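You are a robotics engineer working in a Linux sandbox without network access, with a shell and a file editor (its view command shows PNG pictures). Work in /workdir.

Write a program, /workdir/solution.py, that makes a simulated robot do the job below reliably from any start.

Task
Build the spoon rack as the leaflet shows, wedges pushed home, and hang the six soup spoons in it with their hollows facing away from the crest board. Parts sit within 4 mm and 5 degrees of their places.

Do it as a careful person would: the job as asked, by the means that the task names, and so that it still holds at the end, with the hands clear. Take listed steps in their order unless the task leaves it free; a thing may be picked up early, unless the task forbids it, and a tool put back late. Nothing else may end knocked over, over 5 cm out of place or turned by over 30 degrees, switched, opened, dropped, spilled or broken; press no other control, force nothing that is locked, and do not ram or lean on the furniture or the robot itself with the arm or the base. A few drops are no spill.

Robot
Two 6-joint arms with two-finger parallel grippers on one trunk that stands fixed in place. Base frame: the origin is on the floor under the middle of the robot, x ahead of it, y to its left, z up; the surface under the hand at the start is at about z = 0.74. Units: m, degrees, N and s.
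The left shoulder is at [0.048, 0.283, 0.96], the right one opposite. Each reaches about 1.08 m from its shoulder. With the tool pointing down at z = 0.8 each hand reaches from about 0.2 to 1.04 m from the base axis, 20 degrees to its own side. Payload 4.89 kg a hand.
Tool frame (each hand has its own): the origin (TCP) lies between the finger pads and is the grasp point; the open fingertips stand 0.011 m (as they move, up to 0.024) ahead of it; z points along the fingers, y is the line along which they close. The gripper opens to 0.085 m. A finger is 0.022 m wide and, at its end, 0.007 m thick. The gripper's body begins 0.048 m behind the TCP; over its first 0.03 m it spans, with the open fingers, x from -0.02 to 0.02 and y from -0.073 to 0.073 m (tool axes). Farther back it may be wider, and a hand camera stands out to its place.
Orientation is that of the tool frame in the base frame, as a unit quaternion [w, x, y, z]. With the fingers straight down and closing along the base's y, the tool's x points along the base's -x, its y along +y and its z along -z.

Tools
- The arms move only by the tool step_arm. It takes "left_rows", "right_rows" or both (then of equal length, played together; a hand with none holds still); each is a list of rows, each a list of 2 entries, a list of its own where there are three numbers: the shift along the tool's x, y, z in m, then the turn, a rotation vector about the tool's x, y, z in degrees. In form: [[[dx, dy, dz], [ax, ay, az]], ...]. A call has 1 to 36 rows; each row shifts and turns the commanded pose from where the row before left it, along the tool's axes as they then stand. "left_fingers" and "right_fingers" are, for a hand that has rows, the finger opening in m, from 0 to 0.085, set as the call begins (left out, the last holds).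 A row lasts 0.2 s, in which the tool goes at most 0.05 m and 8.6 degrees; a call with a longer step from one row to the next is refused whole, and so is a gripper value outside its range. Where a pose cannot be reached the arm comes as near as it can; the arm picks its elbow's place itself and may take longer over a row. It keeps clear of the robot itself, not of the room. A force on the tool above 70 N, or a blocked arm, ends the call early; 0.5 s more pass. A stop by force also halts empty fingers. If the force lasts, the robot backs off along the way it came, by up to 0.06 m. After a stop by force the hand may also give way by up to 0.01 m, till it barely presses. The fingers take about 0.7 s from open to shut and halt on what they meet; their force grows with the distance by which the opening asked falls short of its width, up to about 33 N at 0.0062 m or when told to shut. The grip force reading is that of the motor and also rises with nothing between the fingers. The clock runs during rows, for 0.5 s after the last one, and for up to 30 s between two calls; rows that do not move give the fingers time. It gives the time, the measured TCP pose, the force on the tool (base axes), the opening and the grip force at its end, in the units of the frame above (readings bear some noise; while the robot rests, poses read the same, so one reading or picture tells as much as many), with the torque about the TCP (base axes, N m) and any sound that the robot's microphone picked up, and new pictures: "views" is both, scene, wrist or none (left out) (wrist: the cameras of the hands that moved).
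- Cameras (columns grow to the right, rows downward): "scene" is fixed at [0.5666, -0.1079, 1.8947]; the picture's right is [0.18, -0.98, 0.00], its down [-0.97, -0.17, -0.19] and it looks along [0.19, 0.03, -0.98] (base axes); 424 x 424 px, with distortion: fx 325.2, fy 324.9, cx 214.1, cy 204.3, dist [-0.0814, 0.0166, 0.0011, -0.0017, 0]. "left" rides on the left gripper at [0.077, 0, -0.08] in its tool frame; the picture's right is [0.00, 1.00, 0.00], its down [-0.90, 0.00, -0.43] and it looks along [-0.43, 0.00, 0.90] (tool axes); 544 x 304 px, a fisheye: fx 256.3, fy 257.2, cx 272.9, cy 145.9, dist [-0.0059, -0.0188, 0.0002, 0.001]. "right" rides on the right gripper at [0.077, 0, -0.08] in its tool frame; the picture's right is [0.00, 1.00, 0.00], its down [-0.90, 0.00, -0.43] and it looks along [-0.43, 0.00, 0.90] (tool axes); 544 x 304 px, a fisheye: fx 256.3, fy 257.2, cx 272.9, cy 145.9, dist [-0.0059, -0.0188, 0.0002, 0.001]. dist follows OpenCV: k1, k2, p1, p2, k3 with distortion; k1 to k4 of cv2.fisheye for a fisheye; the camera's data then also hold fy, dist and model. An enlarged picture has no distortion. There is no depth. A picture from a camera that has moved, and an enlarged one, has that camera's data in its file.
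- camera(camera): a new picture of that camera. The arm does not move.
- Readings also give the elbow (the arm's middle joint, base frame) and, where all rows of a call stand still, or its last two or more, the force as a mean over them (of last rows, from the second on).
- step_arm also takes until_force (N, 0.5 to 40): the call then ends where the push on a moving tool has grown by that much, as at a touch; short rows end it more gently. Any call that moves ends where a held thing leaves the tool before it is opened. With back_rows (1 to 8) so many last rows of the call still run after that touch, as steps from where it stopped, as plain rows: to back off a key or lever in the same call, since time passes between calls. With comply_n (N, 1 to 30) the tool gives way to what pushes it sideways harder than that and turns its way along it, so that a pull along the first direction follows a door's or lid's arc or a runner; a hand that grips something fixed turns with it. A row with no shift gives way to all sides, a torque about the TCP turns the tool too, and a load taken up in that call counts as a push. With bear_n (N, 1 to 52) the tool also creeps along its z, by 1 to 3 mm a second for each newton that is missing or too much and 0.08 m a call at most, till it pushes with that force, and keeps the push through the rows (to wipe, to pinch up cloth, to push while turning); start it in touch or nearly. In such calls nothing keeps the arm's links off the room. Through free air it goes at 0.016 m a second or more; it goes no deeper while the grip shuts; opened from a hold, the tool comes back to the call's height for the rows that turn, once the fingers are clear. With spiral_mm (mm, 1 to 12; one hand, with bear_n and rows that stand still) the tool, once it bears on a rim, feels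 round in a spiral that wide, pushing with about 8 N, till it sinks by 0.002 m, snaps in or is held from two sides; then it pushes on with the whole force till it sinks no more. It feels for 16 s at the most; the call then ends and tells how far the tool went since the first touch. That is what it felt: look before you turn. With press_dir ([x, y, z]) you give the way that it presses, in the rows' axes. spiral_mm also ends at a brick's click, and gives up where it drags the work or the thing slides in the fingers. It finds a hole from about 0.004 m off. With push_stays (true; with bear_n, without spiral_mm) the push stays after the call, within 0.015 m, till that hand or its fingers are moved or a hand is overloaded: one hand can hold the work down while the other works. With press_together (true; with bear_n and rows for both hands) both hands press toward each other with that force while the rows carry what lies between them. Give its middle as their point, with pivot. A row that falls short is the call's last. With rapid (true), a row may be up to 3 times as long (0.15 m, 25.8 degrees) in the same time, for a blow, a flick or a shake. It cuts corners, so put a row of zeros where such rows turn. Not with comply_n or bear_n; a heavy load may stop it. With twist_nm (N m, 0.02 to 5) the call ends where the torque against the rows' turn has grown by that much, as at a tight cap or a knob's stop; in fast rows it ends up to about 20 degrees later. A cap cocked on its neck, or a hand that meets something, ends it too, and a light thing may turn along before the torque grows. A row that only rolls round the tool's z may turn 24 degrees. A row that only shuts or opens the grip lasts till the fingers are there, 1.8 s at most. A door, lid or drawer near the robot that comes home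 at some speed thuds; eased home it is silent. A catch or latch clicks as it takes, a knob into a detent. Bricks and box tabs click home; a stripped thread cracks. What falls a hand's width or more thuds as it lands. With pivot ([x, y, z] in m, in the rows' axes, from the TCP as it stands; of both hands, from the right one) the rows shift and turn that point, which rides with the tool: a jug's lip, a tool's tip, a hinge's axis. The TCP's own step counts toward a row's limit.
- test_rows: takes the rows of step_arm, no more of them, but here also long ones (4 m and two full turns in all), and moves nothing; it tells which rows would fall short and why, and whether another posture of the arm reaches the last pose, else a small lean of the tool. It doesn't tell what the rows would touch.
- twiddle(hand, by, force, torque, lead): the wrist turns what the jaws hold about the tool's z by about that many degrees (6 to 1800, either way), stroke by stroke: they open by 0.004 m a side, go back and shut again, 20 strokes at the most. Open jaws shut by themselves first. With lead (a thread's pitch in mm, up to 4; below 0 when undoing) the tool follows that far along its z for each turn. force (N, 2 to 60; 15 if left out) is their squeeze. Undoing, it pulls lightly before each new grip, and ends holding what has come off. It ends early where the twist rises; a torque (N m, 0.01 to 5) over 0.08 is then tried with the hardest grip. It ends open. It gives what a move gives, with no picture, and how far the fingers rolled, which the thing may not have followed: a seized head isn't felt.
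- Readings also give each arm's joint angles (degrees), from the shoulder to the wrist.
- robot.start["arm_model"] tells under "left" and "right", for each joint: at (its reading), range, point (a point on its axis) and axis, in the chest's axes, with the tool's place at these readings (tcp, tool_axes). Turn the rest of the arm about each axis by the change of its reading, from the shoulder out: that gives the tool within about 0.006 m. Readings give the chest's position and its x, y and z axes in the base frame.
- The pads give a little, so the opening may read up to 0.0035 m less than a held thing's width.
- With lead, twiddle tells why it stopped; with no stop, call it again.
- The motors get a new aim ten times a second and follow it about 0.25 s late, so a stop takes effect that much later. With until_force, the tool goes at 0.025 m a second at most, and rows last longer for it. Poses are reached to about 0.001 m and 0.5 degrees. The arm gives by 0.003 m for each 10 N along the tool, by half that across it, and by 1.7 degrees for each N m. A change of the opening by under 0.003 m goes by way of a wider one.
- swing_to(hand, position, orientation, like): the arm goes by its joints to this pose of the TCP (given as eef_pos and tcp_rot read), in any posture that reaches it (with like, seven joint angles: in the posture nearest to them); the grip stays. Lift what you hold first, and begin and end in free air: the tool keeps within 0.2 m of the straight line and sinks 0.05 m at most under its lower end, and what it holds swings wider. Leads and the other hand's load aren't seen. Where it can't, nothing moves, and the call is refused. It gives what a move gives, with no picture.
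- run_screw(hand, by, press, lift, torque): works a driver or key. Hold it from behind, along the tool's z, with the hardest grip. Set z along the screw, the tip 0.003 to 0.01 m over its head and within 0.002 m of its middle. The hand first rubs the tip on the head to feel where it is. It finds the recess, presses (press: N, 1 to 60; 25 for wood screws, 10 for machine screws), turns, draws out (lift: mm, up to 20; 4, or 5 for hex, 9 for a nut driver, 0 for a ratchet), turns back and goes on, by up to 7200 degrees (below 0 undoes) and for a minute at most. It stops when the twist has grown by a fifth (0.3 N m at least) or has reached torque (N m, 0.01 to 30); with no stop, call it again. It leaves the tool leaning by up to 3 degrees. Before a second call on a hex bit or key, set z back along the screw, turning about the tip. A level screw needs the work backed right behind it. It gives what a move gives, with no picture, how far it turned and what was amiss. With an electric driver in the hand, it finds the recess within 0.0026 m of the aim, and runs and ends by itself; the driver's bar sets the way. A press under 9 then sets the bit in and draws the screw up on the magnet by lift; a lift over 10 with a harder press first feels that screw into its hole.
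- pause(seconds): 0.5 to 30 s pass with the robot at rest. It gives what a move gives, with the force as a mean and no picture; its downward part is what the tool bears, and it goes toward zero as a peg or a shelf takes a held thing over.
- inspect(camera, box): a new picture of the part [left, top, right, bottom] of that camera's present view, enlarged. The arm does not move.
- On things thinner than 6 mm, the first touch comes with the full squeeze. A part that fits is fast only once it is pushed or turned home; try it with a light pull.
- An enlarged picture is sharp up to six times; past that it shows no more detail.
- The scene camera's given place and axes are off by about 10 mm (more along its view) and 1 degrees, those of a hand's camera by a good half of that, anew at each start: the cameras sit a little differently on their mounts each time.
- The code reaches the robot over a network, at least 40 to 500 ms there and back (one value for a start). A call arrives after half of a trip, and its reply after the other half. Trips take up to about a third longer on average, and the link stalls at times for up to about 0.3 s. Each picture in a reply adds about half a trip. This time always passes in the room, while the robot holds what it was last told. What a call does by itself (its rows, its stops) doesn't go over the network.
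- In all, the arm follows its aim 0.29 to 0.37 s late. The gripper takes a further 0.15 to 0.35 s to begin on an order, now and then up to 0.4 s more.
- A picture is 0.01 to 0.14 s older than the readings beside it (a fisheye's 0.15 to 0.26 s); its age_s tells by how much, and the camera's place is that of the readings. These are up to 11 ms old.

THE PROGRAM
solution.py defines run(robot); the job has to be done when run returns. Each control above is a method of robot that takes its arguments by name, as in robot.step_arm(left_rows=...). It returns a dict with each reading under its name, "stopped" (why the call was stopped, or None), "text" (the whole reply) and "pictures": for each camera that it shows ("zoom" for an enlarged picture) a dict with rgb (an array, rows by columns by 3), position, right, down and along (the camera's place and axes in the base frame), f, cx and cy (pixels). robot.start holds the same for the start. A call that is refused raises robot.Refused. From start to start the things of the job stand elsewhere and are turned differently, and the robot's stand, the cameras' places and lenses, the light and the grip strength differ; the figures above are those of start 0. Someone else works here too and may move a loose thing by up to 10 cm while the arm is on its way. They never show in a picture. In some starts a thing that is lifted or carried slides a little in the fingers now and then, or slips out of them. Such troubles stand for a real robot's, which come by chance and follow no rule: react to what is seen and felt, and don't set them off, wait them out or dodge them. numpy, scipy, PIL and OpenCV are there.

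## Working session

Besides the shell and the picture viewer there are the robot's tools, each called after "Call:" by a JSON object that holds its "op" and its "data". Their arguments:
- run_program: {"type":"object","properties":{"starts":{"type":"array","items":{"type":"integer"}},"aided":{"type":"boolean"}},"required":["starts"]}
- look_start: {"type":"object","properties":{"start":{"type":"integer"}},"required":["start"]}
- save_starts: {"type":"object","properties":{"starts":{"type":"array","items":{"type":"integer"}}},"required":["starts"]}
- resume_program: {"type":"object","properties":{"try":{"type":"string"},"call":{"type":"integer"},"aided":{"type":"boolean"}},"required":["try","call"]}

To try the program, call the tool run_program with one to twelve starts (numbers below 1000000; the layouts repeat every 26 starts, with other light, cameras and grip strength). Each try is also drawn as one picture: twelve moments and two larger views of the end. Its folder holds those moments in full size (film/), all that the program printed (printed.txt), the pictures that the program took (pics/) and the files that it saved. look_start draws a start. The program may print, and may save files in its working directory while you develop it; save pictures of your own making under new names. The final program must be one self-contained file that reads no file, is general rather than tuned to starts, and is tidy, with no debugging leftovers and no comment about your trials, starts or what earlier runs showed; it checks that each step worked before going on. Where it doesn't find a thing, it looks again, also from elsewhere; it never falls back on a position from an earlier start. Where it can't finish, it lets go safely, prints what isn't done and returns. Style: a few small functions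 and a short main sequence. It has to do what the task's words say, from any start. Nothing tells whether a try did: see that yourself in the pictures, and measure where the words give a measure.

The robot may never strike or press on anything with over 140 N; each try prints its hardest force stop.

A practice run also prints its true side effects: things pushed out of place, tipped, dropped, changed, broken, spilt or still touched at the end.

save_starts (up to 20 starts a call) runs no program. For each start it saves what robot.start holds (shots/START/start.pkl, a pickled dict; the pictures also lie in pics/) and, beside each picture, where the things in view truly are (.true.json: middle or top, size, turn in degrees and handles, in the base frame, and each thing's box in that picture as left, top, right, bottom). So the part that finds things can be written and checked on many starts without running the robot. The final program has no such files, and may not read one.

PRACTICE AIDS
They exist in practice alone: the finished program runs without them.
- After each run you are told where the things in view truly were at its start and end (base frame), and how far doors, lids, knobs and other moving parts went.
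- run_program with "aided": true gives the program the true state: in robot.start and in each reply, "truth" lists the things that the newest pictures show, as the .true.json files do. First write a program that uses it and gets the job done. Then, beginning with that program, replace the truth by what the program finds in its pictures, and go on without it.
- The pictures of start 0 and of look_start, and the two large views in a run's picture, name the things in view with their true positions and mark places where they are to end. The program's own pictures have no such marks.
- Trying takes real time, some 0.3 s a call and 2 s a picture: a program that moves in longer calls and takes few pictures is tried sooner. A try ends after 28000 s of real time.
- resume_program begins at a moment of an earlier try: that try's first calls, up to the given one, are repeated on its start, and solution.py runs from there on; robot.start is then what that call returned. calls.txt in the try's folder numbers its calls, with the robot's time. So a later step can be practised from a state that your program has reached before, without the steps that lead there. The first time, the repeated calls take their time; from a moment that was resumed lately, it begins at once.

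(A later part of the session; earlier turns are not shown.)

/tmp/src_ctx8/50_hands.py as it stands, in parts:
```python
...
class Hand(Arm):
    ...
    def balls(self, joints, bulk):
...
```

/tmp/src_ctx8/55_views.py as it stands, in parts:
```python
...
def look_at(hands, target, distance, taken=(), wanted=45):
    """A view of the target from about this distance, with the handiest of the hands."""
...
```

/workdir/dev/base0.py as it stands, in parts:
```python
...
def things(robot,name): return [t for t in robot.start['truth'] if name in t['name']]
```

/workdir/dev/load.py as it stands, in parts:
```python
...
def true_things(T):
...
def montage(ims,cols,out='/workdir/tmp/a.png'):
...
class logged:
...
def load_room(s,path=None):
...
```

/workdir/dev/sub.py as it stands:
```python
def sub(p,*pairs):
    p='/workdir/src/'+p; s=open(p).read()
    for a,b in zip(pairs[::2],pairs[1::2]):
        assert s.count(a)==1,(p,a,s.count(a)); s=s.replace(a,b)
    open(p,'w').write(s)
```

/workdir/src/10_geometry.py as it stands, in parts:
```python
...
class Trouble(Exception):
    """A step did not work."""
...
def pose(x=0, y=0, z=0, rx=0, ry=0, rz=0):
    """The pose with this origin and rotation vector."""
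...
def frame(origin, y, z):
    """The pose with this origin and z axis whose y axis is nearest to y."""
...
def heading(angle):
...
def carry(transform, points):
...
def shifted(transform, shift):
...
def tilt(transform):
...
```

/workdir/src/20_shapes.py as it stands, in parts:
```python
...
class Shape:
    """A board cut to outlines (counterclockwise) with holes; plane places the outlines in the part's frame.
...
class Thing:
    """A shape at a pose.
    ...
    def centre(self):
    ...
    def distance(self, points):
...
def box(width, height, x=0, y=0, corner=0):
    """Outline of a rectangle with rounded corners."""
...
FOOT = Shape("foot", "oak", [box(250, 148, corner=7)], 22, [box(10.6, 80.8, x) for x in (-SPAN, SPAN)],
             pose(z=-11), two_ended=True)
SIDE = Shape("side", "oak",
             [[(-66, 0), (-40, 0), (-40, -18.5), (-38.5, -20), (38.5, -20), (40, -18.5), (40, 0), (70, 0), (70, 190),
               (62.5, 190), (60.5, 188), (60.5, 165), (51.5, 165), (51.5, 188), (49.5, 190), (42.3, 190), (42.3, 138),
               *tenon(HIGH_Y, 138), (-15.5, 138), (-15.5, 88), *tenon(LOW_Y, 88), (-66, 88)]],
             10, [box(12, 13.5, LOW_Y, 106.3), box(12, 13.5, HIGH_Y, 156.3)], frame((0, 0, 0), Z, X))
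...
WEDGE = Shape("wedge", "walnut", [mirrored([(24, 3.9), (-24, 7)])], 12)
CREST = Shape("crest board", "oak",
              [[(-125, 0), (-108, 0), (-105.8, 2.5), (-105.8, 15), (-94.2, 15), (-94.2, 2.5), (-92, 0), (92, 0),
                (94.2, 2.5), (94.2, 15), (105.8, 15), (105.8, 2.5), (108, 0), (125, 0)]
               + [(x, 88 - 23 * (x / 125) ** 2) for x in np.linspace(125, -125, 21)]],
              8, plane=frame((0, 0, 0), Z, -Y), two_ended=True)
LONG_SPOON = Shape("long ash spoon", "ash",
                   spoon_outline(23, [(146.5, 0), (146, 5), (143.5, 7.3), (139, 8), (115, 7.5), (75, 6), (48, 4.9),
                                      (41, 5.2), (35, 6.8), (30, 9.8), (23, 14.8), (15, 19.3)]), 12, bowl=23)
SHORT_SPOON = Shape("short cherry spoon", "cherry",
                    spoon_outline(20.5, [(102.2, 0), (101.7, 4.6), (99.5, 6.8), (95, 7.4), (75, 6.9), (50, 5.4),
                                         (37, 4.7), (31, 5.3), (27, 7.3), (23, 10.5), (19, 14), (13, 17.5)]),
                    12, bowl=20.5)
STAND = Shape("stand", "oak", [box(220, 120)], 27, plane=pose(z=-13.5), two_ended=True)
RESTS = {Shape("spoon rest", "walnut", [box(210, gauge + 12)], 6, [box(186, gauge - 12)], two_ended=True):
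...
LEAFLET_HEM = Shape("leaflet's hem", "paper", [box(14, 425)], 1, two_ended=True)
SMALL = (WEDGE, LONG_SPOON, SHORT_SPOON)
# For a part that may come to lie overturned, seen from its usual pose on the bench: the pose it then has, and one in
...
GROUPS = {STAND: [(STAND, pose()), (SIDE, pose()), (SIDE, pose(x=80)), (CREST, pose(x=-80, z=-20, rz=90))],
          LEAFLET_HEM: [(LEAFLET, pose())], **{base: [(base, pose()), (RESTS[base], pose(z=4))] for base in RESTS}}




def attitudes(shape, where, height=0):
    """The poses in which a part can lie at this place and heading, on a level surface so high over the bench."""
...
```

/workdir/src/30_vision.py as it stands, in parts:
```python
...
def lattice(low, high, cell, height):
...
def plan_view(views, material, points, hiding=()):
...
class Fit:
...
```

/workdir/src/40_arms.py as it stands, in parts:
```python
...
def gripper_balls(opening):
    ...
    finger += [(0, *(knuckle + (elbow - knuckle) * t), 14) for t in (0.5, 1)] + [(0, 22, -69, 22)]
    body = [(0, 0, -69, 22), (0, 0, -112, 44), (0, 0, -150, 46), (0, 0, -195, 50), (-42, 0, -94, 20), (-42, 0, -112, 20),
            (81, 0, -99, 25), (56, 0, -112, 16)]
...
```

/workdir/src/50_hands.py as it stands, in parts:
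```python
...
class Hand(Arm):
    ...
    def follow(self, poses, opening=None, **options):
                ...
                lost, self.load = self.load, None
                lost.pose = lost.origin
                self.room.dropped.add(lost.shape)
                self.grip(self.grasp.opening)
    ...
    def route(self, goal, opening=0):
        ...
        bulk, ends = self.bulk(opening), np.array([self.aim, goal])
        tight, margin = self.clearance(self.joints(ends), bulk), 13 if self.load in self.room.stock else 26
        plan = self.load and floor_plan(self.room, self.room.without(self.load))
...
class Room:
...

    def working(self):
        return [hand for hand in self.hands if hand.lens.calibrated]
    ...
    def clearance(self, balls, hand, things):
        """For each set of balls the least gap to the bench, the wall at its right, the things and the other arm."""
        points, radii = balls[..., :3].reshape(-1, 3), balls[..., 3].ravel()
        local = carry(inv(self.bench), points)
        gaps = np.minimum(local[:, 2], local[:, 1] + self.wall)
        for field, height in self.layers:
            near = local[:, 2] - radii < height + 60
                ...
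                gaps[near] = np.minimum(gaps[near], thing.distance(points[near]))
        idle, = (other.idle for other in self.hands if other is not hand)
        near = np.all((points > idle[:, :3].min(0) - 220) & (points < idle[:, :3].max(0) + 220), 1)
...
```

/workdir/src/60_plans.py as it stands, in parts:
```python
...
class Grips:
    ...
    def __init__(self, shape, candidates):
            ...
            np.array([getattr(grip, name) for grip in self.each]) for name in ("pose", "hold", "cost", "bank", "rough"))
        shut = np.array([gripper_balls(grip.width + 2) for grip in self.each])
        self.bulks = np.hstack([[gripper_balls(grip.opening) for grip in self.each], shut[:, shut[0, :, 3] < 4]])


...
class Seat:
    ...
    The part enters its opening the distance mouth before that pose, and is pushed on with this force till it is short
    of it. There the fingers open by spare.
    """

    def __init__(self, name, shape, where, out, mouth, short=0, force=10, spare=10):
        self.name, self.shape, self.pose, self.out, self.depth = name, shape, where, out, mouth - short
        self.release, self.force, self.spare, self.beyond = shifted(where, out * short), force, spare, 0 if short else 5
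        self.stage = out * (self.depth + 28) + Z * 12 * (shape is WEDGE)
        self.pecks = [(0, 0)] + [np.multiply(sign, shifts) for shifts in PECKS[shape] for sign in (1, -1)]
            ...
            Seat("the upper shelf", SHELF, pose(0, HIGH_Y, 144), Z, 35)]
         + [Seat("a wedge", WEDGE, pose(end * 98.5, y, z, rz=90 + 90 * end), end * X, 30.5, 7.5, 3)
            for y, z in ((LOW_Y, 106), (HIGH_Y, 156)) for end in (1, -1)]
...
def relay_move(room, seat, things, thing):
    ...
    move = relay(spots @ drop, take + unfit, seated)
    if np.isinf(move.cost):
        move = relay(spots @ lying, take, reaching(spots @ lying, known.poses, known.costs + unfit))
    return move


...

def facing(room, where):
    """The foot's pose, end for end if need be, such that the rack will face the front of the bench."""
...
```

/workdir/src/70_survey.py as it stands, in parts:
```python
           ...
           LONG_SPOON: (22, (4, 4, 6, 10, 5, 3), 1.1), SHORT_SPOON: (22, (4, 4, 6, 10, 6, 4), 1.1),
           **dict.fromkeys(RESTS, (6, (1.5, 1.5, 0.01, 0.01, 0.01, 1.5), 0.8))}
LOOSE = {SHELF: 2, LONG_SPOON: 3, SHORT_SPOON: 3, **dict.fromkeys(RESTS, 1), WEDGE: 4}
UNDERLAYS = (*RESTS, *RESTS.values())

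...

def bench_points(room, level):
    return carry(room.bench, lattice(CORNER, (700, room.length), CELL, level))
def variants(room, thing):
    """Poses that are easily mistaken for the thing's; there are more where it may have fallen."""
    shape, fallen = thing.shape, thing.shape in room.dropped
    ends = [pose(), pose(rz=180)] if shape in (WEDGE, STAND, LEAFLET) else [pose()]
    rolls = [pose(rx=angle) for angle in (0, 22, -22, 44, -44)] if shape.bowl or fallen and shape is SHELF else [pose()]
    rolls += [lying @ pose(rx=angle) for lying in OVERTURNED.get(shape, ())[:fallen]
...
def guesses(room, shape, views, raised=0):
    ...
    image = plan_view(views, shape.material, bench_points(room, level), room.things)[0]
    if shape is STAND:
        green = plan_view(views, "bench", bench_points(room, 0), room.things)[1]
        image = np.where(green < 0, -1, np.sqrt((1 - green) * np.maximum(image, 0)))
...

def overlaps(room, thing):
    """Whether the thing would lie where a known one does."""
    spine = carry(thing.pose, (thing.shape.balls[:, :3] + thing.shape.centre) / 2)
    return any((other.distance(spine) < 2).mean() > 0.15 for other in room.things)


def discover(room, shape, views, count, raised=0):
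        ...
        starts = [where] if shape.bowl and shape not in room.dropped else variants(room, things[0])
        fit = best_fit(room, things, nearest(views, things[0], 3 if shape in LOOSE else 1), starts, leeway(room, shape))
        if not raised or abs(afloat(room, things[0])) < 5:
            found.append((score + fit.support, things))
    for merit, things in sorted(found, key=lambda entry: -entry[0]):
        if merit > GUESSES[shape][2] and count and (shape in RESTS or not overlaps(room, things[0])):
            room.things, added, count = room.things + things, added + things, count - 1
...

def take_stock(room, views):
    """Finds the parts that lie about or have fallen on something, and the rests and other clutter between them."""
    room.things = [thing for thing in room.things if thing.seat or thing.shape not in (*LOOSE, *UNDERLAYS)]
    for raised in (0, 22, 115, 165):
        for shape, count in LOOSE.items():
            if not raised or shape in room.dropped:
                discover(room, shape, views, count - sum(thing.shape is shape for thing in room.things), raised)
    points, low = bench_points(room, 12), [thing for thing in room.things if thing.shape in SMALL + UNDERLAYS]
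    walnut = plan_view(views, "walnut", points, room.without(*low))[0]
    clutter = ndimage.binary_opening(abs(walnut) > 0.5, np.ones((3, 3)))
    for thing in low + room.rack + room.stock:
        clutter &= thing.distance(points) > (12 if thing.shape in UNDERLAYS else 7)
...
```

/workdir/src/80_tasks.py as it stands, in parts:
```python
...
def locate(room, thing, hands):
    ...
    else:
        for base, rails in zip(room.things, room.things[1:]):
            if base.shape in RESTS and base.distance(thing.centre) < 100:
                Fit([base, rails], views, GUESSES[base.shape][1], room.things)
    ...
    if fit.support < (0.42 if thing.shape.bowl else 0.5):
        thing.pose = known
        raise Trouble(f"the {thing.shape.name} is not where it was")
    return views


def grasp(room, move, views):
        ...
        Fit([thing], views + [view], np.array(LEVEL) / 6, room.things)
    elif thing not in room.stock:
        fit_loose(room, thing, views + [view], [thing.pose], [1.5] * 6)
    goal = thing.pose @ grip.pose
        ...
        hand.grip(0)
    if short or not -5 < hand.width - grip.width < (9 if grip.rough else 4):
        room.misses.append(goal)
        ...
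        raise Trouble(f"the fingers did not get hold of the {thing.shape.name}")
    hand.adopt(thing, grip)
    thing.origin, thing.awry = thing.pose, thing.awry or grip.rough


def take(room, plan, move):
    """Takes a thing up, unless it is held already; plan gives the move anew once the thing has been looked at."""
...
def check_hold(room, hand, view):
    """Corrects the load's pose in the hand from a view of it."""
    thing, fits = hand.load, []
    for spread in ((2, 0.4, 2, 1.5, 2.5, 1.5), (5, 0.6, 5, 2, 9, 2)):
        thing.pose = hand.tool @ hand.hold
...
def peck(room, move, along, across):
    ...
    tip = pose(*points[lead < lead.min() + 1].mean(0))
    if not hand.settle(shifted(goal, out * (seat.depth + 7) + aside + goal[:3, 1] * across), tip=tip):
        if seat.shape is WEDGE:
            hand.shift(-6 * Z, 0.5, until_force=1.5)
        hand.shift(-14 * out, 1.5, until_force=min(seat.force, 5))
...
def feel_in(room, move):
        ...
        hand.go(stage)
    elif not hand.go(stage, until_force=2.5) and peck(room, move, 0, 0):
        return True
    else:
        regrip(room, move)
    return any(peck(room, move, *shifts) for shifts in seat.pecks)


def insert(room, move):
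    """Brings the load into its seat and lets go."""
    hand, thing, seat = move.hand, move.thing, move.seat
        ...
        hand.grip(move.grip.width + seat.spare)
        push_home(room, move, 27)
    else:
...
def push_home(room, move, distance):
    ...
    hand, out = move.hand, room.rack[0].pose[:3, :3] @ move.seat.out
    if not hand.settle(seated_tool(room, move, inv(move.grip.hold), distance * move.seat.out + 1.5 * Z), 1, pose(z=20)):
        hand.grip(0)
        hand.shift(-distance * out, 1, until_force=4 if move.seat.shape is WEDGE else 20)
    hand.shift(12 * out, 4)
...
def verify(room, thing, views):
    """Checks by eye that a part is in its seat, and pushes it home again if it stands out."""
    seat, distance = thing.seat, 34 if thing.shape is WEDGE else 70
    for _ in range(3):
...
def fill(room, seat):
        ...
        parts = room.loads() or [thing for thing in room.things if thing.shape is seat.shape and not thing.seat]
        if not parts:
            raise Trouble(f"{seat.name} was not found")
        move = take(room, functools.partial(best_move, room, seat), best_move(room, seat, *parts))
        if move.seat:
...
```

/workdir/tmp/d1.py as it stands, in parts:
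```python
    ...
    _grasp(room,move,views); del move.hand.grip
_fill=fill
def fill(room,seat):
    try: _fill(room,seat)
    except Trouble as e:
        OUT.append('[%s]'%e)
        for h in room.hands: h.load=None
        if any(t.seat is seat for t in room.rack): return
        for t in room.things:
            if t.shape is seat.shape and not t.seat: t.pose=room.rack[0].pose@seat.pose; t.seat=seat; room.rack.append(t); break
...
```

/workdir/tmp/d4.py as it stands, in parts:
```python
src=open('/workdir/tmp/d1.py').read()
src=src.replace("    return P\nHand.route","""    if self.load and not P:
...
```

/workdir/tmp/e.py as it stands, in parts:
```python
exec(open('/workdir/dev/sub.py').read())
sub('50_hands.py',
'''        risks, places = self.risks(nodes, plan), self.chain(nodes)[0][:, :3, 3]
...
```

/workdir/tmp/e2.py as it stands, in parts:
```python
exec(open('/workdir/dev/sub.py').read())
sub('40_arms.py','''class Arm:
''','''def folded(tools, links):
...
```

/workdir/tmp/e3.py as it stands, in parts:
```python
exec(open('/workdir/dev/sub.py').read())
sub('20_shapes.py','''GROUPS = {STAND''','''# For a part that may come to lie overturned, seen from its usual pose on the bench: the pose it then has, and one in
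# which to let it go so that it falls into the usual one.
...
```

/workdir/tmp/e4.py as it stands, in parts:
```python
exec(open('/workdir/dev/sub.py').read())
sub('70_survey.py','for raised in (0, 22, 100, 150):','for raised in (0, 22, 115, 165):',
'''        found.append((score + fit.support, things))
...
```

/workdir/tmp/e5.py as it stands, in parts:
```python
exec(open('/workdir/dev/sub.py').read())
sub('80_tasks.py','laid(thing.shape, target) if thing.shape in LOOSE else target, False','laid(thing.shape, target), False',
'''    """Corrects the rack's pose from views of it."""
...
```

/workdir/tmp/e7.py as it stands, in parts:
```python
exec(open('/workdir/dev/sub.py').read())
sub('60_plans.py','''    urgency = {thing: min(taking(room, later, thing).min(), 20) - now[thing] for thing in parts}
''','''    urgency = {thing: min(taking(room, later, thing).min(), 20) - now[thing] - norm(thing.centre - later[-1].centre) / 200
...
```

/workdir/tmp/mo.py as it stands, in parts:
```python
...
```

```bash
cd /workdir && export OMP_NUM_THREADS=1 OPENBLAS_NUM_THREADS=1 && cat > tmp/r2.py <<'E'
# r2.py run k : redo the k-th review offline, show plan views
exec(open('/workdir/tmp/r1.py').read().split("if __name__")[0])
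run=sys.argv[1]; s=int(run.split('start')[1])%26; first,f=reviews(run)[int(sys.argv[2])]
V=logged(run); views=V[first:first+7]; room=load_room(s,f)
print([ (v.hand[0],carry(inv(room.bench),v.eye).round().astype(int).tolist()) for v in views])
room.things=[t for t in room.things if t.seat or t.shape not in (*LOOSE,*UNDERLAYS)]
ims=[]
for shape in (LONG_SPOON,SHORT_SPOON):
    im=plan_view(views,shape.material,bench_points(room,22),room.things)[0]
    ims.append(np.ascontiguousarray(np.dstack([np.clip(im,0,1)*255]*2+[np.where(im<0,120,np.clip(im,0,1)*255)]).astype(np.uint8).transpose(1,0,2)[::-1,::-1]))
    for score,where in guesses(room,shape,views)[:6]:
        t=Thing(shape,where); fit=best_fit(room,[t],nearest(views,t,3),[where],leeway(room,shape))
        print(shape.name,'%.2f %.2f seen %.0f'%(score,fit.support,fit.seen),t.centre.round())
for t in true_things({id(t):t for v in views[2:3]+views[:1] for t in v.truth}.values()):
    if t.shape.bowl: print('true',t.shape.name[:5],t.centre.round())
montage(ims,2)
E
python tmp/r2.py 019_start29 0; cp tmp/a.png tmp/b.png; python tmp/r2.py 019_start39 4; python tmp/mo.py tmp/c.png 1 1 tmp/b.png tmp/a.png
```

```text
[('r', [83, 271, 410]), ('r', [268, 303, 411]), ('r', [152, 457, 431]), ('r', [284, 537, 410]), ('r', [147, 620, 411]), ('r', [186, 778, 357]), ('l', [16, 1049, 411])]
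long ash spoon 0.80 0.89 seen 264 [ 709. -418.  761.]
long ash spoon 0.77 0.78 seen 167 [ 817. -505.  749.]
long ash spoon 0.71 0.84 seen 293 [ 677. -232.  760.]
long ash spoon 0.40 0.39 seen 257 [ 794. -244.  752.]
long ash spoon 0.39 0.35 seen 203 [ 820. -446.  756.]
long ash spoon 0.39 0.42 seen 262 [ 661. -419.  760.]
short cherry spoon 0.72 0.87 seen 235 [ 729. -325.  756.]
short cherry spoon 0.70 0.76 seen 151 [ 958. -310.  749.]
short cherry spoon 0.45 0.39 seen 216 [ 801. -349.  758.]
short cherry spoon 0.44 0.38 seen 133 [ 986. -380.  751.]
short cherry spoon 0.44 0.46 seen 243 [ 733. -311.  765.]
short cherry spoon 0.44 0.47 seen 141 [ 943. -316.  758.]
true short [671. 218. 746.]
true short [ 959. -311.  746.]
true short [ 729. -325.  755.]
true long  [ 676. -232.  759.]
true long  [ 818. -506.  746.]
true long  [ 708. -418.  760.]
true short [671. 218. 746.]
true short [ 959. -311.  746.]
true short [ 729. -325.  755.]
true long  [ 676. -232.  759.]
true long  [ 818. -506.  746.]
true long  [ 708. -418.  760.]
[('r', [367, 245, 417]), ('r', [283, 299, 436]), ('r', [309, 318, 416]), ('r', [246, 470, 416]), ('r', [310, 621, 416]), ('r', [320, 772, 415]), ('r', [308, 920, 417])]
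long ash spoon 0.33 0.51 seen 67 [ 151. -813.  759.]
long ash spoon 0.32 0.40 seen 161 [833. -11. 761.]
long ash spoon 0.31 0.38 seen 218 [756. -99. 756.]
long ash spoon 0.31 0.51 seen 190 [779. -66. 759.]
long ash spoon 0.31 0.64 seen 72 [ 192. -855.  762.]
long ash spoon 0.31 0.60 seen 70 [ 170. -831.  761.]
short cherry spoon 0.77 0.81 seen 142 [ 423. -824.  761.]
short cherry spoon 0.65 0.91 seen 126 [ 328. -875.  757.]
short cherry spoon 0.63 0.90 seen 192 [ 538. -748.  750.]
short cherry spoon 0.41 0.38 seen 119 [ 468. -887.  757.]
short cherry spoon 0.41 0.51 seen 153 [ 472. -822.  755.]
short cherry spoon 0.40 0.45 seen 137 [ 408. -860.  754.]
true short [ 538. -749.  750.]
true short [ 423. -824.  760.]
true short [ 328. -876.  755.]
true long  [ 649. -600.  906.]
true long  [ 724. -519.  906.]
true long  [ 268. -729.  752.]
true short [ 538. -749.  750.]
true short [ 423. -824.  760.]
true short [ 328. -876.  755.]
true long  [ 649. -600.  906.]
true long  [ 724. -519.  906.]
true long  [ 268. -729.  752.]
```

View /workdir/tmp/c.png

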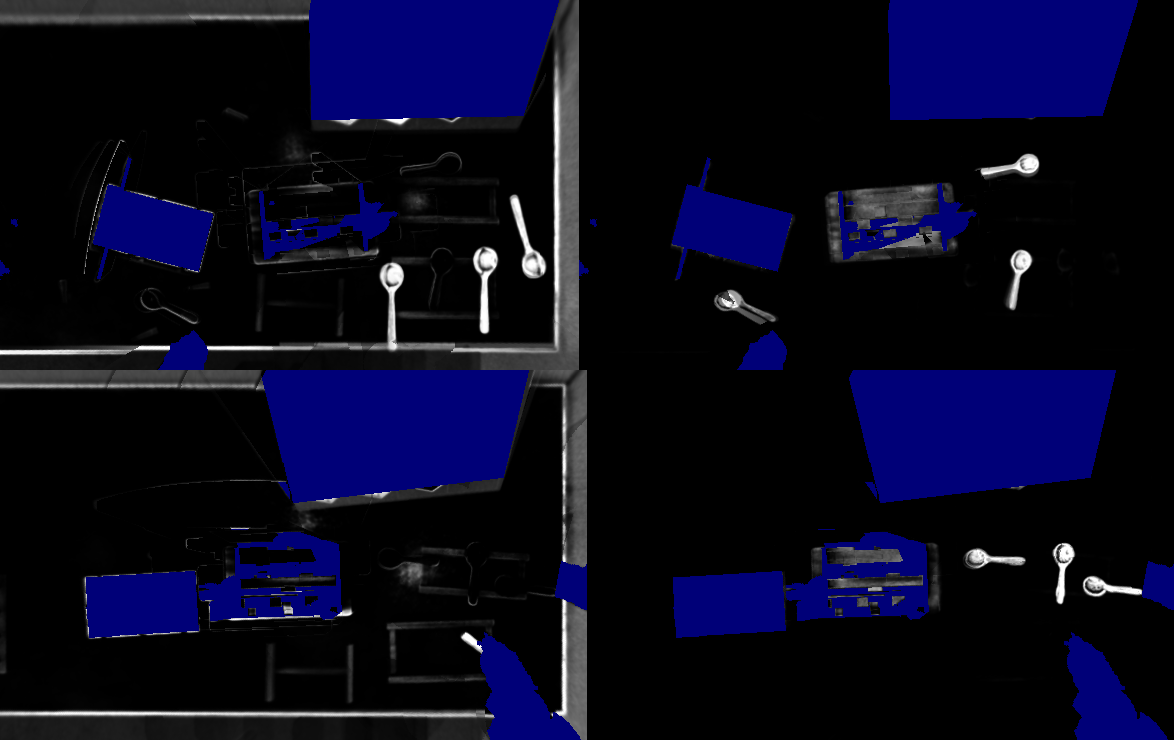

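```bash
cd /workdir
for s in 26 27 28 29 30 31 32 33 35 36 39 41; do awk '/^ - grasp/{g=($3=="wedge" && $0~/at\[-(2|1[0-9]|20)/ && $0~/tw0/ && $0~/w13/)} g&&/open 0.0/{match($0,/ w[0-9.]+ /); printf "%s", substr($0,RSTART+2,RLENGTH-2); g=0}' runs/019_start$s/log.txt; echo -n "| "; done; echo; grep -h "until_force': 1.5" runs/019_start*/log.txt | sed -E 's/.*(stopped in row [0-9]+).*/\1/; t; s/.*/none/' | sort | uniq -c | sort -k5 -n | awk '{printf "%s:%s ", $5, $1}'
```

```text
14.3 14.2 14.5 14.6 14.5 14.3 | 14.4 13.8 14.0 14.2 14.4 | 14.5 14.6 14.3 14.3 14.4 | 14.5 14.4 14.2 12.0 14.3 14.4 | 14.4 14.4 14.6 14.3 14.6 14.3 | 14.6 14.4 14.5 14.4 14.7 14.5 | 14.4 14.5 14.1 14.4 14.3 14.2 | 13.8 14.3 14.8 14.1 | 14.4 14.3 14.8 14.5 14.4 14.4 | 14.5 14.3 14.4 14.2 14.4 14.5 | 14.3 14.6 14.3 14.5 14.5 | 14.3 14.3 14.5 14.4 14.5 | 
:11 3:3 4:2 5:1 6:4 7:2 8:4 9:7 10:20 11:10 12:12 
```

```bash
cd /workdir && cp -r src tmp/src019 && cat > tmp/ed1.py <<'E'
exec(open('/workdir/dev/sub.py').read())
sub('20_shapes.py', '''          LEAFLET_HEM: [(LEAFLET, pose())], **{base: [(base, pose()), (RESTS[base], pose(z=4))] for base in RESTS}}




def''', '''          LEAFLET_HEM: [(LEAFLET, pose())], **{base: [(base, pose()), (RESTS[base], pose(z=4))] for base in RESTS},
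          FOOTPRINTS[SIDE]: [(SIDE, pose(z=19.5))], FOOTPRINTS[CREST]: [(CREST, pose(z=-0.5))]}


def''',
'''SMALL = (WEDGE''', '''FOOTPRINTS = {shape: Shape("footprint", "oak", [box(*size)], 1, two_ended=True)
              for shape, size in ((SIDE, (12, 130)), (CREST, (250, 10)))}
SMALL = (WEDGE''')
sub('40_arms.py', '(0, 0, -150, 46)', '(0, 0, -150, 45)')
sub('50_hands.py', '''        """For each set of balls the least gap to the bench, the wall at its right, the things and the other arm."""
''', '''        """For each set of balls the least gap to the bench, the things, the wall at the right and the other arm.

        The arm's links, whose balls are the largest, need more room than the gripper.
        """
''', '''gaps = np.minimum(local[:, 2], local[:, 1] + self.wall)
''', '''gaps = local[:, 2].copy()
''', '''        idle, = (other''', '''        gaps = np.minimum(gaps - 15 * (radii > 45), local[:, 1] + self.wall)
        idle, = (other''',
'13 if self.load in self.room.stock else 26', '13 if self.load and self.load.shape in FOOTPRINTS else 26',
'''                lost.pose = lost.origin
''', '''                lost.pose = lost.origin
''')
sub('60_plans.py', '''        shut = np.array([gripper_balls(grip.width + 2) for grip in self.each])
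        self.bulks = np.hstack([[gripper_balls(grip.opening) for grip in self.each], shut[:, shut[0, :, 3] < 4]])
''', '''        opened, half, shut = np.swapaxes([[gripper_balls(opening) for opening in np.linspace(grip.opening, grip.width + 2, 3)]
                                          for grip in self.each], 0, 1)
        self.bulks = np.hstack([opened, half[:, half[0, :, 3] < 4], shut[:, shut[0, :, 3] < 4]])
''',
'''    of it. There the fingers open by spare.
''', '''    of it. There the fingers open by spare. A wedge comes with its tip dipped, so that it can be set on the shelf.
''',
'''        self.release, self.force, self.spare, self.beyond = shifted(where, out * short), force, spare, 0 if short else 5
''', '''        self.release = shifted(where, out * short) @ pose(24, 0, -6, ry=6 * (shape is WEDGE)) @ pose(-24, 0, 6)
        self.force, self.spare, self.beyond = force, spare, 0 if short else 5
''', 'end * X, 30.5, 7.5, 3)', 'end * X, 30.5, 14.5, 3)',
'''def facing(room, where):''', '''def rakes(room, thing):
    """Ways to draw a small part along with the shut fingertips on its top: the cost, hand, tool pose and shift."""
    others, top, tools, leans = room.without(thing), thing.pose[:3, 3] + 6 * Z, [], []
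    for angle, lean, sign in itertools.product(range(0, 360, 15), (10, 25, 40, 55), (1, -1)):
        along = heading(angle) * heading(lean)[1] - Z * heading(lean)[0]
        tools.append(frame(top, sign * heading(angle + 90), along) @ pose(-11 * sign, 0, -fingertip(0)))
        leans.append(lean)
    for shift in (heading(angle) * far for angle in range(0, 360, 30) for far in (18, 36, 70)):
        way = np.array([pose(*shift * share) for share in np.linspace(0, 1, 8)])
        gaps = room.clearance(placed(shifted(way @ thing.pose, 5 * Z), thing.shape.balls), room.hands[0], others)
        if gaps.min() < min(gaps[0], 4) - 1:
            continue
        after = Thing(thing.shape, way[-1] @ thing.pose)
        cost = min(taking(room, others, after).min(), 30) + norm(after.centre[:2]) / 50 + norm(shift) / 10
        for hand in room.working():
            joints = hand.joints(np.array([pose(*LIFT), way[0], way[4], way[-1]])[:, None] @ tools)
            gaps = np.minimum(hand.clearance(joints, gripper_balls(0), others), hand.slack(joints)).min(0)
            yield from ((cost + lean / 20 + 30 / gap, hand, tool, shift)
                        for tool, lean, gap in zip(tools, leans, gaps) if gap > 3)


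def facing(room, where):''')
sub('70_survey.py',
'''           **dict.fromkeys(RESTS, (6,''', '''           **dict.fromkeys(FOOTPRINTS.values(), (1, (9, 9, 0.01, 0.01, 0.01, 4), 0.9)),
           **dict.fromkeys(RESTS, (6,''',
'''def bench_points(room, level):''', '''def fill_gaps(room, views):
    """Adds views of the largest parts of the bench top that these do not show."""
    spots = lattice((20, 20), (500, room.length), 10, 0)
    large = [thing for thing in room.things if thing.seat or thing.shape in (FOOT, STAND, LEAFLET, SIDE, CREST)]
    points, unseen = carry(room.bench, spots), floor_plan(room, large, False)(spots) > 10
    for _ in range(3):
        depths = ndimage.distance_transform_edt(unseen & (plan_view(views, "bench", points, large)[1] < 0))
        if depths.max() < 2:
            break
        target = points.reshape(-1, 3)[depths.argmax()]
        unseen &= norm(points - target, axis=-1) > 60
        views.append(look_at(room.hands, target, 380))


def bench_points(room, level):''',
'''    shape, fallen = thing.shape, thing.shape in room.dropped
    ends = [pose(), pose(rz=180)] if shape in (WEDGE, STAND, LEAFLET) else [pose()]
''', '''    shape, fallen = thing.shape, thing.shape in room.dropped or thing.shape is WEDGE
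    ends = [pose(), pose(rz=180)] if shape in (WEDGE, STAND, LEAFLET, SIDE) else [pose()]
''',
'''    if shape is STAND:
        green''', '''    if shape in (STAND, *FOOTPRINTS.values()):
        green''',
'''def overlaps(room, thing):
    """Whether the thing would lie where a known one does."""
    spine = carry(thing.pose, (thing.shape.balls[:, :3] + thing.shape.centre) / 2)
    return any((other.distance(spine) < 2).mean() > 0.15 for other in room.things)
''', '''def overlaps(things, thing):
    """Whether the thing would lie where one of these does."""
    spine = carry(thing.pose, (thing.shape.balls[:, :3] + thing.shape.centre) / 2)
    return any((other.distance(spine) < 2).mean() > 0.15 for other in things)


def lacking(room, shape):
    """How many things of this shape have yet to be found."""
    return COUNTS[shape] - sum(thing.shape is shape for thing in room.things)
''', 'not overlaps(room, things[0])', 'not overlaps(room.things, things[0])',
'''UNDERLAYS = (''', '''COUNTS = {SIDE: 2, CREST: 1, **LOOSE}
UNDERLAYS = (''',
'''    room.things = [thing for thing in room.things if thing.seat or thing.shape not in (*LOOSE, *UNDERLAYS)]
    for raised in (0, 22, 115, 165):
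        for shape, count in LOOSE.items():
            if not raised or shape in room.dropped:
                discover(room, shape, views, count - sum(thing.shape is shape for thing in room.things), raised)
''', '''    fill_gaps(room, views)
    doubtful = [thing for thing in room.things if thing.shape in COUNTS and not thing.seat and not shown(room, thing, views)]
    room.things = [thing for thing in room.without(*doubtful) if thing.shape not in UNDERLAYS]
    for raised, shape in itertools.product((0, -10, 22, 115, 165), COUNTS):
        if raised <= 0 or shape in room.dropped:
            discover(room, FOOTPRINTS.get(shape, shape), views, lacking(room, shape), raised)
    for thing in doubtful:
        if lacking(room, thing.shape) and not overlaps(room.things, thing):
            room.things.append(thing)
    room.stock = [thing for thing in room.stock if thing in room.things]
''',
'''    for thing in low + room.rack + room.stock:''', '''    for thing in low + [thing for thing in room.things if thing.shape in (FOOT, STAND, SIDE, CREST) or thing.seat]:''',
'''def take_stock(room, views):''', '''def shown(room, thing, views):
    """Whether the views show the thing where it is thought to be."""
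    return Fit([Thing(thing.shape, thing.pose)], nearest(views, thing, 3), [1.5] * 6, room.without(thing)).support > 0.6


def take_stock(room, views):''')
sub('80_tasks.py',
'''    else:
        for base, rails in''', '''    elif thing.shape in FOOTPRINTS:
        fit = best_fit(room, [thing], views, variants(room, thing), LEVEL)
    else:
        for base, rails in''',
'''        thing.pose = known
        raise''', '''        thing.pose = known
        if thing not in room.rack:
            room.things, room.stock = room.without(thing), [other for other in room.stock if other is not thing]
        raise''',
'''    elif thing not in room.stock:
        fit_loose''', '''    elif thing.shape in LOOSE:
        fit_loose''',
'''    if short or not -5 < hand.width - grip.width < (9 if grip.rough else 4):''',
'''    least = grip.width if thing.shape is WEDGE and not grip.rough else grip.width - 5
    if short or not least < hand.width < grip.width + (9 if grip.rough else 4):''',
'''def take(room, plan, move):''', '''def rake(room, thing):
    """Draws a small part to where it can be gripped, if the shut fingertips reach its top."""
    for _, hand, tool, shift in sorted(rakes(room, thing), key=lambda option: option[0])[:1]:
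        hand.grip(0)
        hand.go(shifted(tool, LIFT))
        hand.settle(shifted(tool, 8 * Z), 1)
        hand.shift(-16 * Z, 1, until_force=2)
        hand.shift(shift, 3, bear_n=4, press_dir=(-hand.aim[2, :3]).tolist())
        hand.aim, thing.pose = hand.tool, shifted(thing.pose, shift)
        hand.shift(LIFT, 6)


def take(room, plan, move):''',
'''    if np.isinf(move.cost):
        raise Trouble(f"no grip brings''', '''    if np.isinf(move.cost):
        if views and thing.shape in SMALL:
            rake(room, thing)
        raise Trouble(f"no grip brings''',
'''    thing, fits = hand.load, []
    for spread in ((2, 0.4, 2, 1.5, 2.5, 1.5), (5''', '''    thing, fits = hand.load, []
    for spread in (np.array((2, 0.4, 2, 1.5, 2.5, 1.5)) / (3 if thing.shape is WEDGE else 1), (5''',
'''    if not hand.settle(shifted(goal, out * (seat.depth + 7) + aside''', '''    start = min(seat.depth + 7, standing_out(room, move).max())
    if not hand.settle(shifted(goal, out * start + aside''',
'hand.shift(-6 * Z, 0.5, until_force=1.5)', 'hand.shift(-7.5 * Z, 0.5, until_force=1.5)',
'''    hand.adopt(thing, grip)
    hand.shift(12 * Z, 4)
''', '''    hand.adopt(thing, grip)
    hand.shift(Z * (12 if seat.shape is SIDE else 3), 4)
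''',
'''    elif not hand.go(stage, until_force=2.5) and peck(room, move, 0, 0):
        return True
    else:
        regrip(room, move)
    return any(peck(room, move, *shifts) for shifts in seat.pecks)
''', '''    elif not hand.go(stage, until_force=2.5) and peck(room, move, 0, 0):
        return True
    for count, shifts in enumerate(seat.pecks):
        if seat.shape is CREST or seat.shape is SIDE and count % 6 == 0:
            regrip(room, move)
        if peck(room, move, *shifts):
            return True
    return False
''',
'push_home(room, move, 27)', 'push_home(room, move, 32)',
'distance * move.seat.out + 1.5 * Z), 1, pose(z=20)):', 'distance * move.seat.out - 2 * Z), 1, pose(z=20)):',
'hand.shift(-distance * out, 1,', 'hand.shift(-(distance + 7) * out, 1,',
'thing.seat, 34 if thing.shape is WEDGE else 70', 'thing.seat, 32 if thing.shape is WEDGE else 70',
'''        if not parts:
            raise''', '''        if not parts:
            room.dropped.add(seat.shape)
            raise''')
E
python tmp/ed1.py && dev/build.sh dev/debug.py
```

```text
2005 solution.py
```

```bash
cd /workdir && cat > tmp/ed2.py <<'E'
exec(open('/workdir/dev/sub.py').read())
sub('70_survey.py',
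'''    spots = lattice((20, 20), (500, room.length), 10, 0)
    large = [thing for thing in room.things if thing.seat or thing.shape in (FOOT, STAND, LEAFLET, SIDE, CREST)]
    points, unseen = carry(room.bench, spots), floor_plan(room, large, False)(spots) > 10
''', '''    points, large = carry(room.bench, lattice((20, 20), (500, room.length), 10, 0)), room.standing()
    unseen = np.min([thing.distance(points) for thing in large], 0) > 10
''',
'''    doubtful = [thing for thing in room.things if thing.shape in COUNTS and not thing.seat and not shown(room, thing, views)]
    room.things = [thing for thing in room.without(*doubtful) if thing.shape not in UNDERLAYS]
    for raised, shape in itertools.product((0, -10, 22, 115, 165), COUNTS):
''', '''    shapes = [shape for shape in COUNTS if shape in LOOSE or shape in room.dropped]
    doubtful = [thing for thing in room.things if thing.shape in shapes and not thing.seat and not shown(room, thing, views)]
    room.things = kept = [thing for thing in room.without(*doubtful) if thing.shape not in UNDERLAYS]
    for raised, shape in itertools.product((0, -10, 22, 115, 165), shapes):
''',
'''        if lacking(room, thing.shape) and not overlaps(room.things, thing):
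            room.things.append(thing)
''', '''        if lacking(room, thing.shape) and not overlaps(room.without(*kept), thing):
            room.things = room.things + [thing]
''',
'low + [thing for thing in room.things if thing.shape in (FOOT, STAND, SIDE, CREST) or thing.seat]:', 'low + room.standing():',
'''        fit = best_fit(room, things, nearest(views, things[0], 3 if shape in LOOSE else 1), starts, leeway(room, shape))
''', '''        near = nearest(views, things[0], 1 if shape in (FOOT, STAND, LEAFLET_HEM) else 3)
        fit = best_fit(room, things, near, starts, leeway(room, shape))
''')
sub('50_hands.py', '''    def working(self):''', '''    def standing(self):
        """All things but the parts that lie about and their rests."""
        return [thing for thing in self.things if thing.seat or thing.shape not in (*LOOSE, *UNDERLAYS)]

    def working(self):''')
sub('80_tasks.py', '''        if thing not in room.rack:
            room.things, room.stock = room.without(thing), [other for other in room.stock if other is not thing]
''', '''        if thing.shape in LOOSE:
            room.things = room.without(thing)
        else:
            room.dropped.add(thing.shape)
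''')
E
python tmp/ed2.py && dev/build.sh dev/debug.py && cat > tmp/r3.py <<'E'
# r3.py run k [drop] : redo the k-th review offline with the present code (no new views)
exec(open('/workdir/tmp/r1.py').read().split("if __name__")[0])
run=sys.argv[1]; s=int(run.split('start')[1])%26; R=reviews(run); V=logged(run)
for k in sys.argv[2].split(','):
    first,f=R[int(k)]; views=V[first:first+7]; room=load_room(s,f); t0=time.time()
    room.dropped={globals()[n] for n in sys.argv[3:] if n.isupper()}
    def look_at(hands,target,d): print('   gap at',carry(inv(room.bench),target).round()); return views[0]
    if 'fresh' in sys.argv: room.things=room.standing()
    before=list(room.things)
    take_stock(room,views)
    T=true_things(views[0].truth)
    print(k,'%.0fs'%(time.time()-t0),' '.join('%s%s%s'%('+'*(t not in before),t.shape.name[:3],t.centre.round().astype(int)) for t in room.things if t.shape in COUNTS and not t.seat))
    T={(t.shape.name[:3],*(t.centre/8).round()):t for v in views for t in true_things(v.truth)}.values()
    print('   missed',[(t.shape.name[:3],t.centre.round(),t.tilt) for t in T if min([norm(t.centre-o.centre) for o in room.things if o.shape is t.shape]+[99])>12])
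E
export OMP_NUM_THREADS=1 OPENBLAS_NUM_THREADS=1; python tmp/r3.py 019_start29 0,3,4 fresh WEDGE; python tmp/r1.py 019_start41;  python tmp/r3.py 019_start41 2,3,4 CREST
```

```text
2012 solution.py
0 38s cre[851 323 791] +lon[ 709 -418  761] +lon[ 677 -232  760] +lon[ 817 -505  749] +sho[ 729 -325  756] +sho[ 958 -310  749] +spo[ 890 -341  743] +spo[ 713 -340  743] +wed[708 423 747] +wed[617 263 746] +wed[1065   81  746] +wed[715 155 748] +sho[670 218 747]
   missed []
   gap at [370.  20.   0.]
3 71s cre[851 324 791] +lon[ 708 -418  761] +lon[ 677 -232  758] +lon[ 815 -501  756] +sho[ 729 -325  756] +sho[ 959 -311  747] +spo[ 889 -341  743] +spo[ 712 -340  743] +sho[666 218 747]
   missed [('wed', array([692., 263., 758.]), 109)]
   gap at [20. 20.  0.]
   gap at [170.  80.   0.]
   gap at [120.  20.   0.]
4 50s cre[851 324 791] +lon[ 677 -231  760] +sho[ 729 -324  755] +sho[ 959 -310  746] +spo[ 889 -340  743] +spo[ 712 -340  743] +wed[688 268 749] +sho[667 216 750]
   missed [('lon', array([ 818., -506.,  746.]), 0), ('lon', array([ 708., -418.,  760.]), 0)]
[(21, '/workdir/runs/019_start41/room_review56.pkl'), (66, '/workdir/runs/019_start41/room_review210.pkl'), (115, '/workdir/runs/019_start41/room_review403.pkl'), (127, '/workdir/runs/019_start41/room_review430.pkl'), (139, '/workdir/runs/019_start41/room_review458.pkl')]
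   gap at [  30. 1010.    0.]
   gap at [20. 20.  0.]
   gap at [ 80. 940.   0.]
2 37s lon[ 770 -467  747] lon[ 697 -341  759] lon[ 690 -263  760] sho[ 978 -294  751] sho[ 878 -300  755] sho[ 914 -508  750] +cre[981  94 784] +spo[ 888 -341  743] +spo[ 701 -341  743]Traceback (most recent call last):
  File "/workdir/tmp/r3.py", line 13, in <module>
    T={(t.shape.name[:3],*(t.centre/8).round()):t for v in views for t in true_things(v.truth)}.values()
                                                                          ~~~~~~~~~~~^^^^^^^^^
  File "<string>", line 12, in true_things
KeyError: 'slotted block'
```

```bash
cd /workdir && cat > tmp/ed3.py <<'E'
exec(open('/workdir/dev/sub.py').read())
sub('70_survey.py',
'lattice((20, 20), (500, room.length), 10, 0)), room.standing()', 'lattice((0, 0), (550, room.length), 10, 0)), room.standing()',
'''    unseen = np.min([thing.distance(points) for thing in large], 0) > 10
''', '''    unseen = ndimage.binary_erosion(np.min([thing.distance(points) for thing in large], 0) > 0)
''')
E
python tmp/ed3.py; sed -i 's/T=true_things(views\[0\].truth)//; s/true_things(v.truth)/true_things([t for t in v.truth if t["name"] in SH])/' tmp/r3.py
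export OMP_NUM_THREADS=1 OPENBLAS_NUM_THREADS=1; (python tmp/r3.py 019_start29 3,4 WEDGE; python tmp/r3.py 019_start39 4;) > tmp/o1.txt 2>&1 & python tmp/r3.py 019_start41 2,3,4 CREST SIDE; wait; cat tmp/o1.txt
```

```text
   gap at [240. 610.   0.]
   gap at [260. 800.   0.]
   gap at [490. 250.   0.]
2 38s lon[ 770 -467  747] lon[ 697 -341  759] lon[ 690 -263  760] sho[ 978 -294  751] sho[ 878 -300  755] sho[ 914 -508  750] +cre[981  94 784] +spo[ 888 -341  743] +spo[ 701 -341  743]
   missed []
   gap at [250. 620.   0.]
   gap at [260. 800.   0.]
   gap at [490. 260.   0.]
3 86s lon[ 696 -341  760] lon[ 689 -263  758] lon[ 770 -467  746] sho[ 878 -300  756] sho[ 914 -508  748] sho[ 976 -295  752] +spo[ 889 -341  743] +spo[ 701 -344  743] cre[853 359 790]
   missed [('cre', array([982.,  95., 784.]), 0)]
   gap at [250. 600.   0.]
   gap at [260. 800.   0.]
   gap at [490. 250.   0.]
4 42s lon[ 697 -341  760] lon[ 690 -263  760] lon[ 770 -467  747] sho[ 878 -300  757] sho[ 913 -509  750] sho[ 980 -294  747] +cre[981  94 784] +spo[ 888 -340  743] +spo[ 702 -341  743]
   missed []
   gap at [490. 290.   0.]
   gap at [490. 400.   0.]
   gap at [290. 410.   0.]
3 93s cre[851 324 791] lon[ 708 -418  761] lon[ 677 -232  760] lon[ 815 -500  757] sho[ 729 -325  756] sho[ 959 -311  747] +spo[ 889 -341  743] +spo[ 712 -340  743] +sho[666 218 747]
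   missed [('wed', array([692., 263., 758.]), 109), ('lon', array([ 818., -506.,  746.]), 0)]
   gap at [170.  80.   0.]
   gap at [490. 280.   0.]
   gap at [490. 390.   0.]
4 57s cre[851 324 791] lon[ 677 -231  760] sho[ 959 -310  749] sho[ 729 -324  755] wed[688 268 749] +spo[ 889 -340  743] +spo[ 712 -340  743] +sho[667 216 750]
   missed [('lon', array([ 818., -506.,  746.]), 0), ('lon', array([ 708., -418.,  760.]), 0)]
   gap at [480. 490.   0.]
   gap at [230. 790.   0.]
   gap at [490. 320.   0.]
4 40s sho[ 423 -824  761] sho[ 328 -875  757] sho[ 538 -748  750] +spo[ 424 -823  743] +spo[ 359 -664  743]
   missed [('lon', array([ 268., -729.,  752.]), 6)]
```

```bash
cd /workdir && sed -i 's/lattice((0, 0), (550, room.length), 10, 0))/lattice((0, 0), (550, room.length), 10, 8))/' src/70_survey.py && sed -i 's/^    take_stock(room,views)/    if "gaps" in sys.argv: fill_gaps(room,views); print(k); continue\n    take_stock(room,views)/' tmp/r3.py; export OMP_NUM_THREADS=1 OPENBLAS_NUM_THREADS=1; (python tmp/r3.py 019_start29 0,3,4,5 gaps;  python tmp/r3.py 019_start39 0,4,5 gaps; python tmp/r3.py 019_start41 2,3,4 gaps;  python tmp/r3.py 019_start30 0,1,2 gaps) | tr '\n' ' ' | tr -s ' '
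```

```text
0 gap at [360. 30. 8.] 3 gap at [170. 80. 8.] gap at [40. 40. 8.] gap at [100. 120. 8.] 4 gap at [ 40. 510. 8.] gap at [350. 510. 8.] 5 gap at [ 60. 900. 8.] 0 gap at [ 50. 100. 8.] gap at [120. 140. 8.] gap at [210. 700. 8.] 4 gap at [40. 70. 8.] gap at [100. 180. 8.] gap at [ 20. 140. 8.] 5 gap at [ 60. 980. 8.] gap at [30. 30. 8.] 2 gap at [330. 710. 8.] gap at [230. 710. 8.] 3 4 gap at [ 20. 540. 8.] 0 gap at [30. 30. 8.] gap at [ 30. 1040. 8.] gap at [100. 960. 8.] 1 2 
```

```bash
cd /workdir && for p in 28:2 30:4 41:15 29:3 33:7; do cp runs/019_start${p%:*}/room.pkl tmp/room${p#*:}.pkl; done; cp runs/018_start24/room.pkl tmp/room24.pkl; cp runs/018_start25/room.pkl tmp/room25.pkl
python - <<'E'
s=open('/workdir/tmp/d1.py').read()
s=s.replace('''    try: _fill(room,seat)
''','''    try:
        try: _fill(room,seat)
        except Trouble as e:
            if 'no grip' not in str(e): raise
            _fill(room,seat)
''').replace("_fill=fill",'''_rake=rake
def rake(room,thing):
    t=time.time(); o=sorted(rakes(room,thing),key=lambda o:o[0])[:1]
    OUT.append('{rake %s %.0fs}'%([(round(c,1),h.name,round(tilt(T@pose(rx=180))),s.round()) for c,h,T,s in o],time.time()-t)); _rake(room,thing)
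_fill=fill''')
open('/workdir/tmp/d1.py','w').write(s)
E
export OMP_NUM_THREADS=1 OPENBLAS_NUM_THREADS=1; (timeout 560 python tmp/d1.py q 3 1 8 11 > tmp/o1.txt 2>&1 &  timeout 560 python tmp/d1.py q 7 13 14 17 > tmp/o2.txt 2>&1; wait); cat tmp/o1.txt tmp/o2.txt | cut -c1-600
```

```text
the rack is built and the spoons hang in it
3 sim858 cpu142 shR30> foR0> siR0 siL0 shR0 shR0 weR1 [the fingers did not get hold of the wedge] weL1 [the fingers did not get hold of the wedge] weR3 [the fingers did not get hold of the wedge] weL4> weL0 [the fingers did not get hold of the wedge] crL1 loR0 loR5> loL0 loR7> loL0 shR0 shL1 shR13> shL2
the rack is built and the spoons hang in it
1 sim671 cpu81 siL0 siL0 shL0 shL0 weL1 [the fingers did not get hold of the wedge] weL1 [the fingers did not get hold of the wedge] weL0 [the fingers did not get hold of the wedge] weL1 [the fingers did not get hold of the wedge] crL0 loL0 loL0 loL3> loL0 shL0 shL0 shL4> shL1
not in the rack: a wedge
8 sim641 cpu72 siL0 siL0 shR0 shR0 weR2 [the fingers did not get hold of the wedge] weL1 [the fingers did not get hold of the wedge] weL3> [the fingers did not get hold of the wedge] [a wedge was not found] [a wedge was not found] crL2 loR0 loR0 loL1 shR0 shR0 shR6> shR1
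the rack is built and the spoons hang in it
11 sim770 cpu86 siR0 siL0 shR0 shR0 weR1 [the fingers did not get hold of the wedge] weL1 [the fingers did not get hold of the wedge] weR1 [the fingers did not get hold of the wedge] weL0 [the fingers did not get hold of the wedge] crL2 loR0 loR0 loR6> loL0 shR3> shR0 shR4> shR0 shR4> shR1
the rack is built and the spoons hang in it
7 sim817 cpu114 weL4> foR0> siL0 siL0 shL0 shL0 weR1 [the fingers did not get hold of the wedge] weL1 [the fingers did not get hold of the wedge] weR6 [the fingers did not get hold of the wedge] weL3 [the fingers did not get hold of the wedge] crL2 loR0 loR0 loR2 shR3> shL1 shR3> shL1 shR7> shL4
the rack is built and the spoons hang in it
13 sim753 cpu121 weR5> weR4> siR0 siR0 shR0 shR0 weR1 [the fingers did not get hold of the wedge] weR1 [the fingers did not get hold of the wedge] weR0 [the fingers did not get hold of the wedge] weR3 [the fingers did not get hold of the wedge] crR0 loR0 loR0 loR6> loR0 shR0 shR2> shR0 shR4> shR1
the rack is built and the spoons hang in it
14 sim820 cpu101 foL0> siL1 siL0 shR0 shL0 weR2 [the fingers did not get hold of the wedge] weL1 [the fingers did not get hold of the wedge] weR0 [the fingers did not get hold of the wedge] weL0 [the fingers did not get hold of the wedge] crL1 loR0 loR0 loR3 shR3> shL0 shR5> shL0 shR6> shL1
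the rack is built and the spoons hang in it
17 sim748 cpu139 foL0> siL0 siL0 shL0 shL0 weR2 [the fingers did not get hold of the wedge] weL1 [the fingers did not get hold of the wedge] weR2 [the fingers did not get hold of the wedge] weL0 [the fingers did not get hold of the wedge] crL0 loR0 loR0 loR0 shR2> shR0 shR3> shR0 shR6> shR1
```

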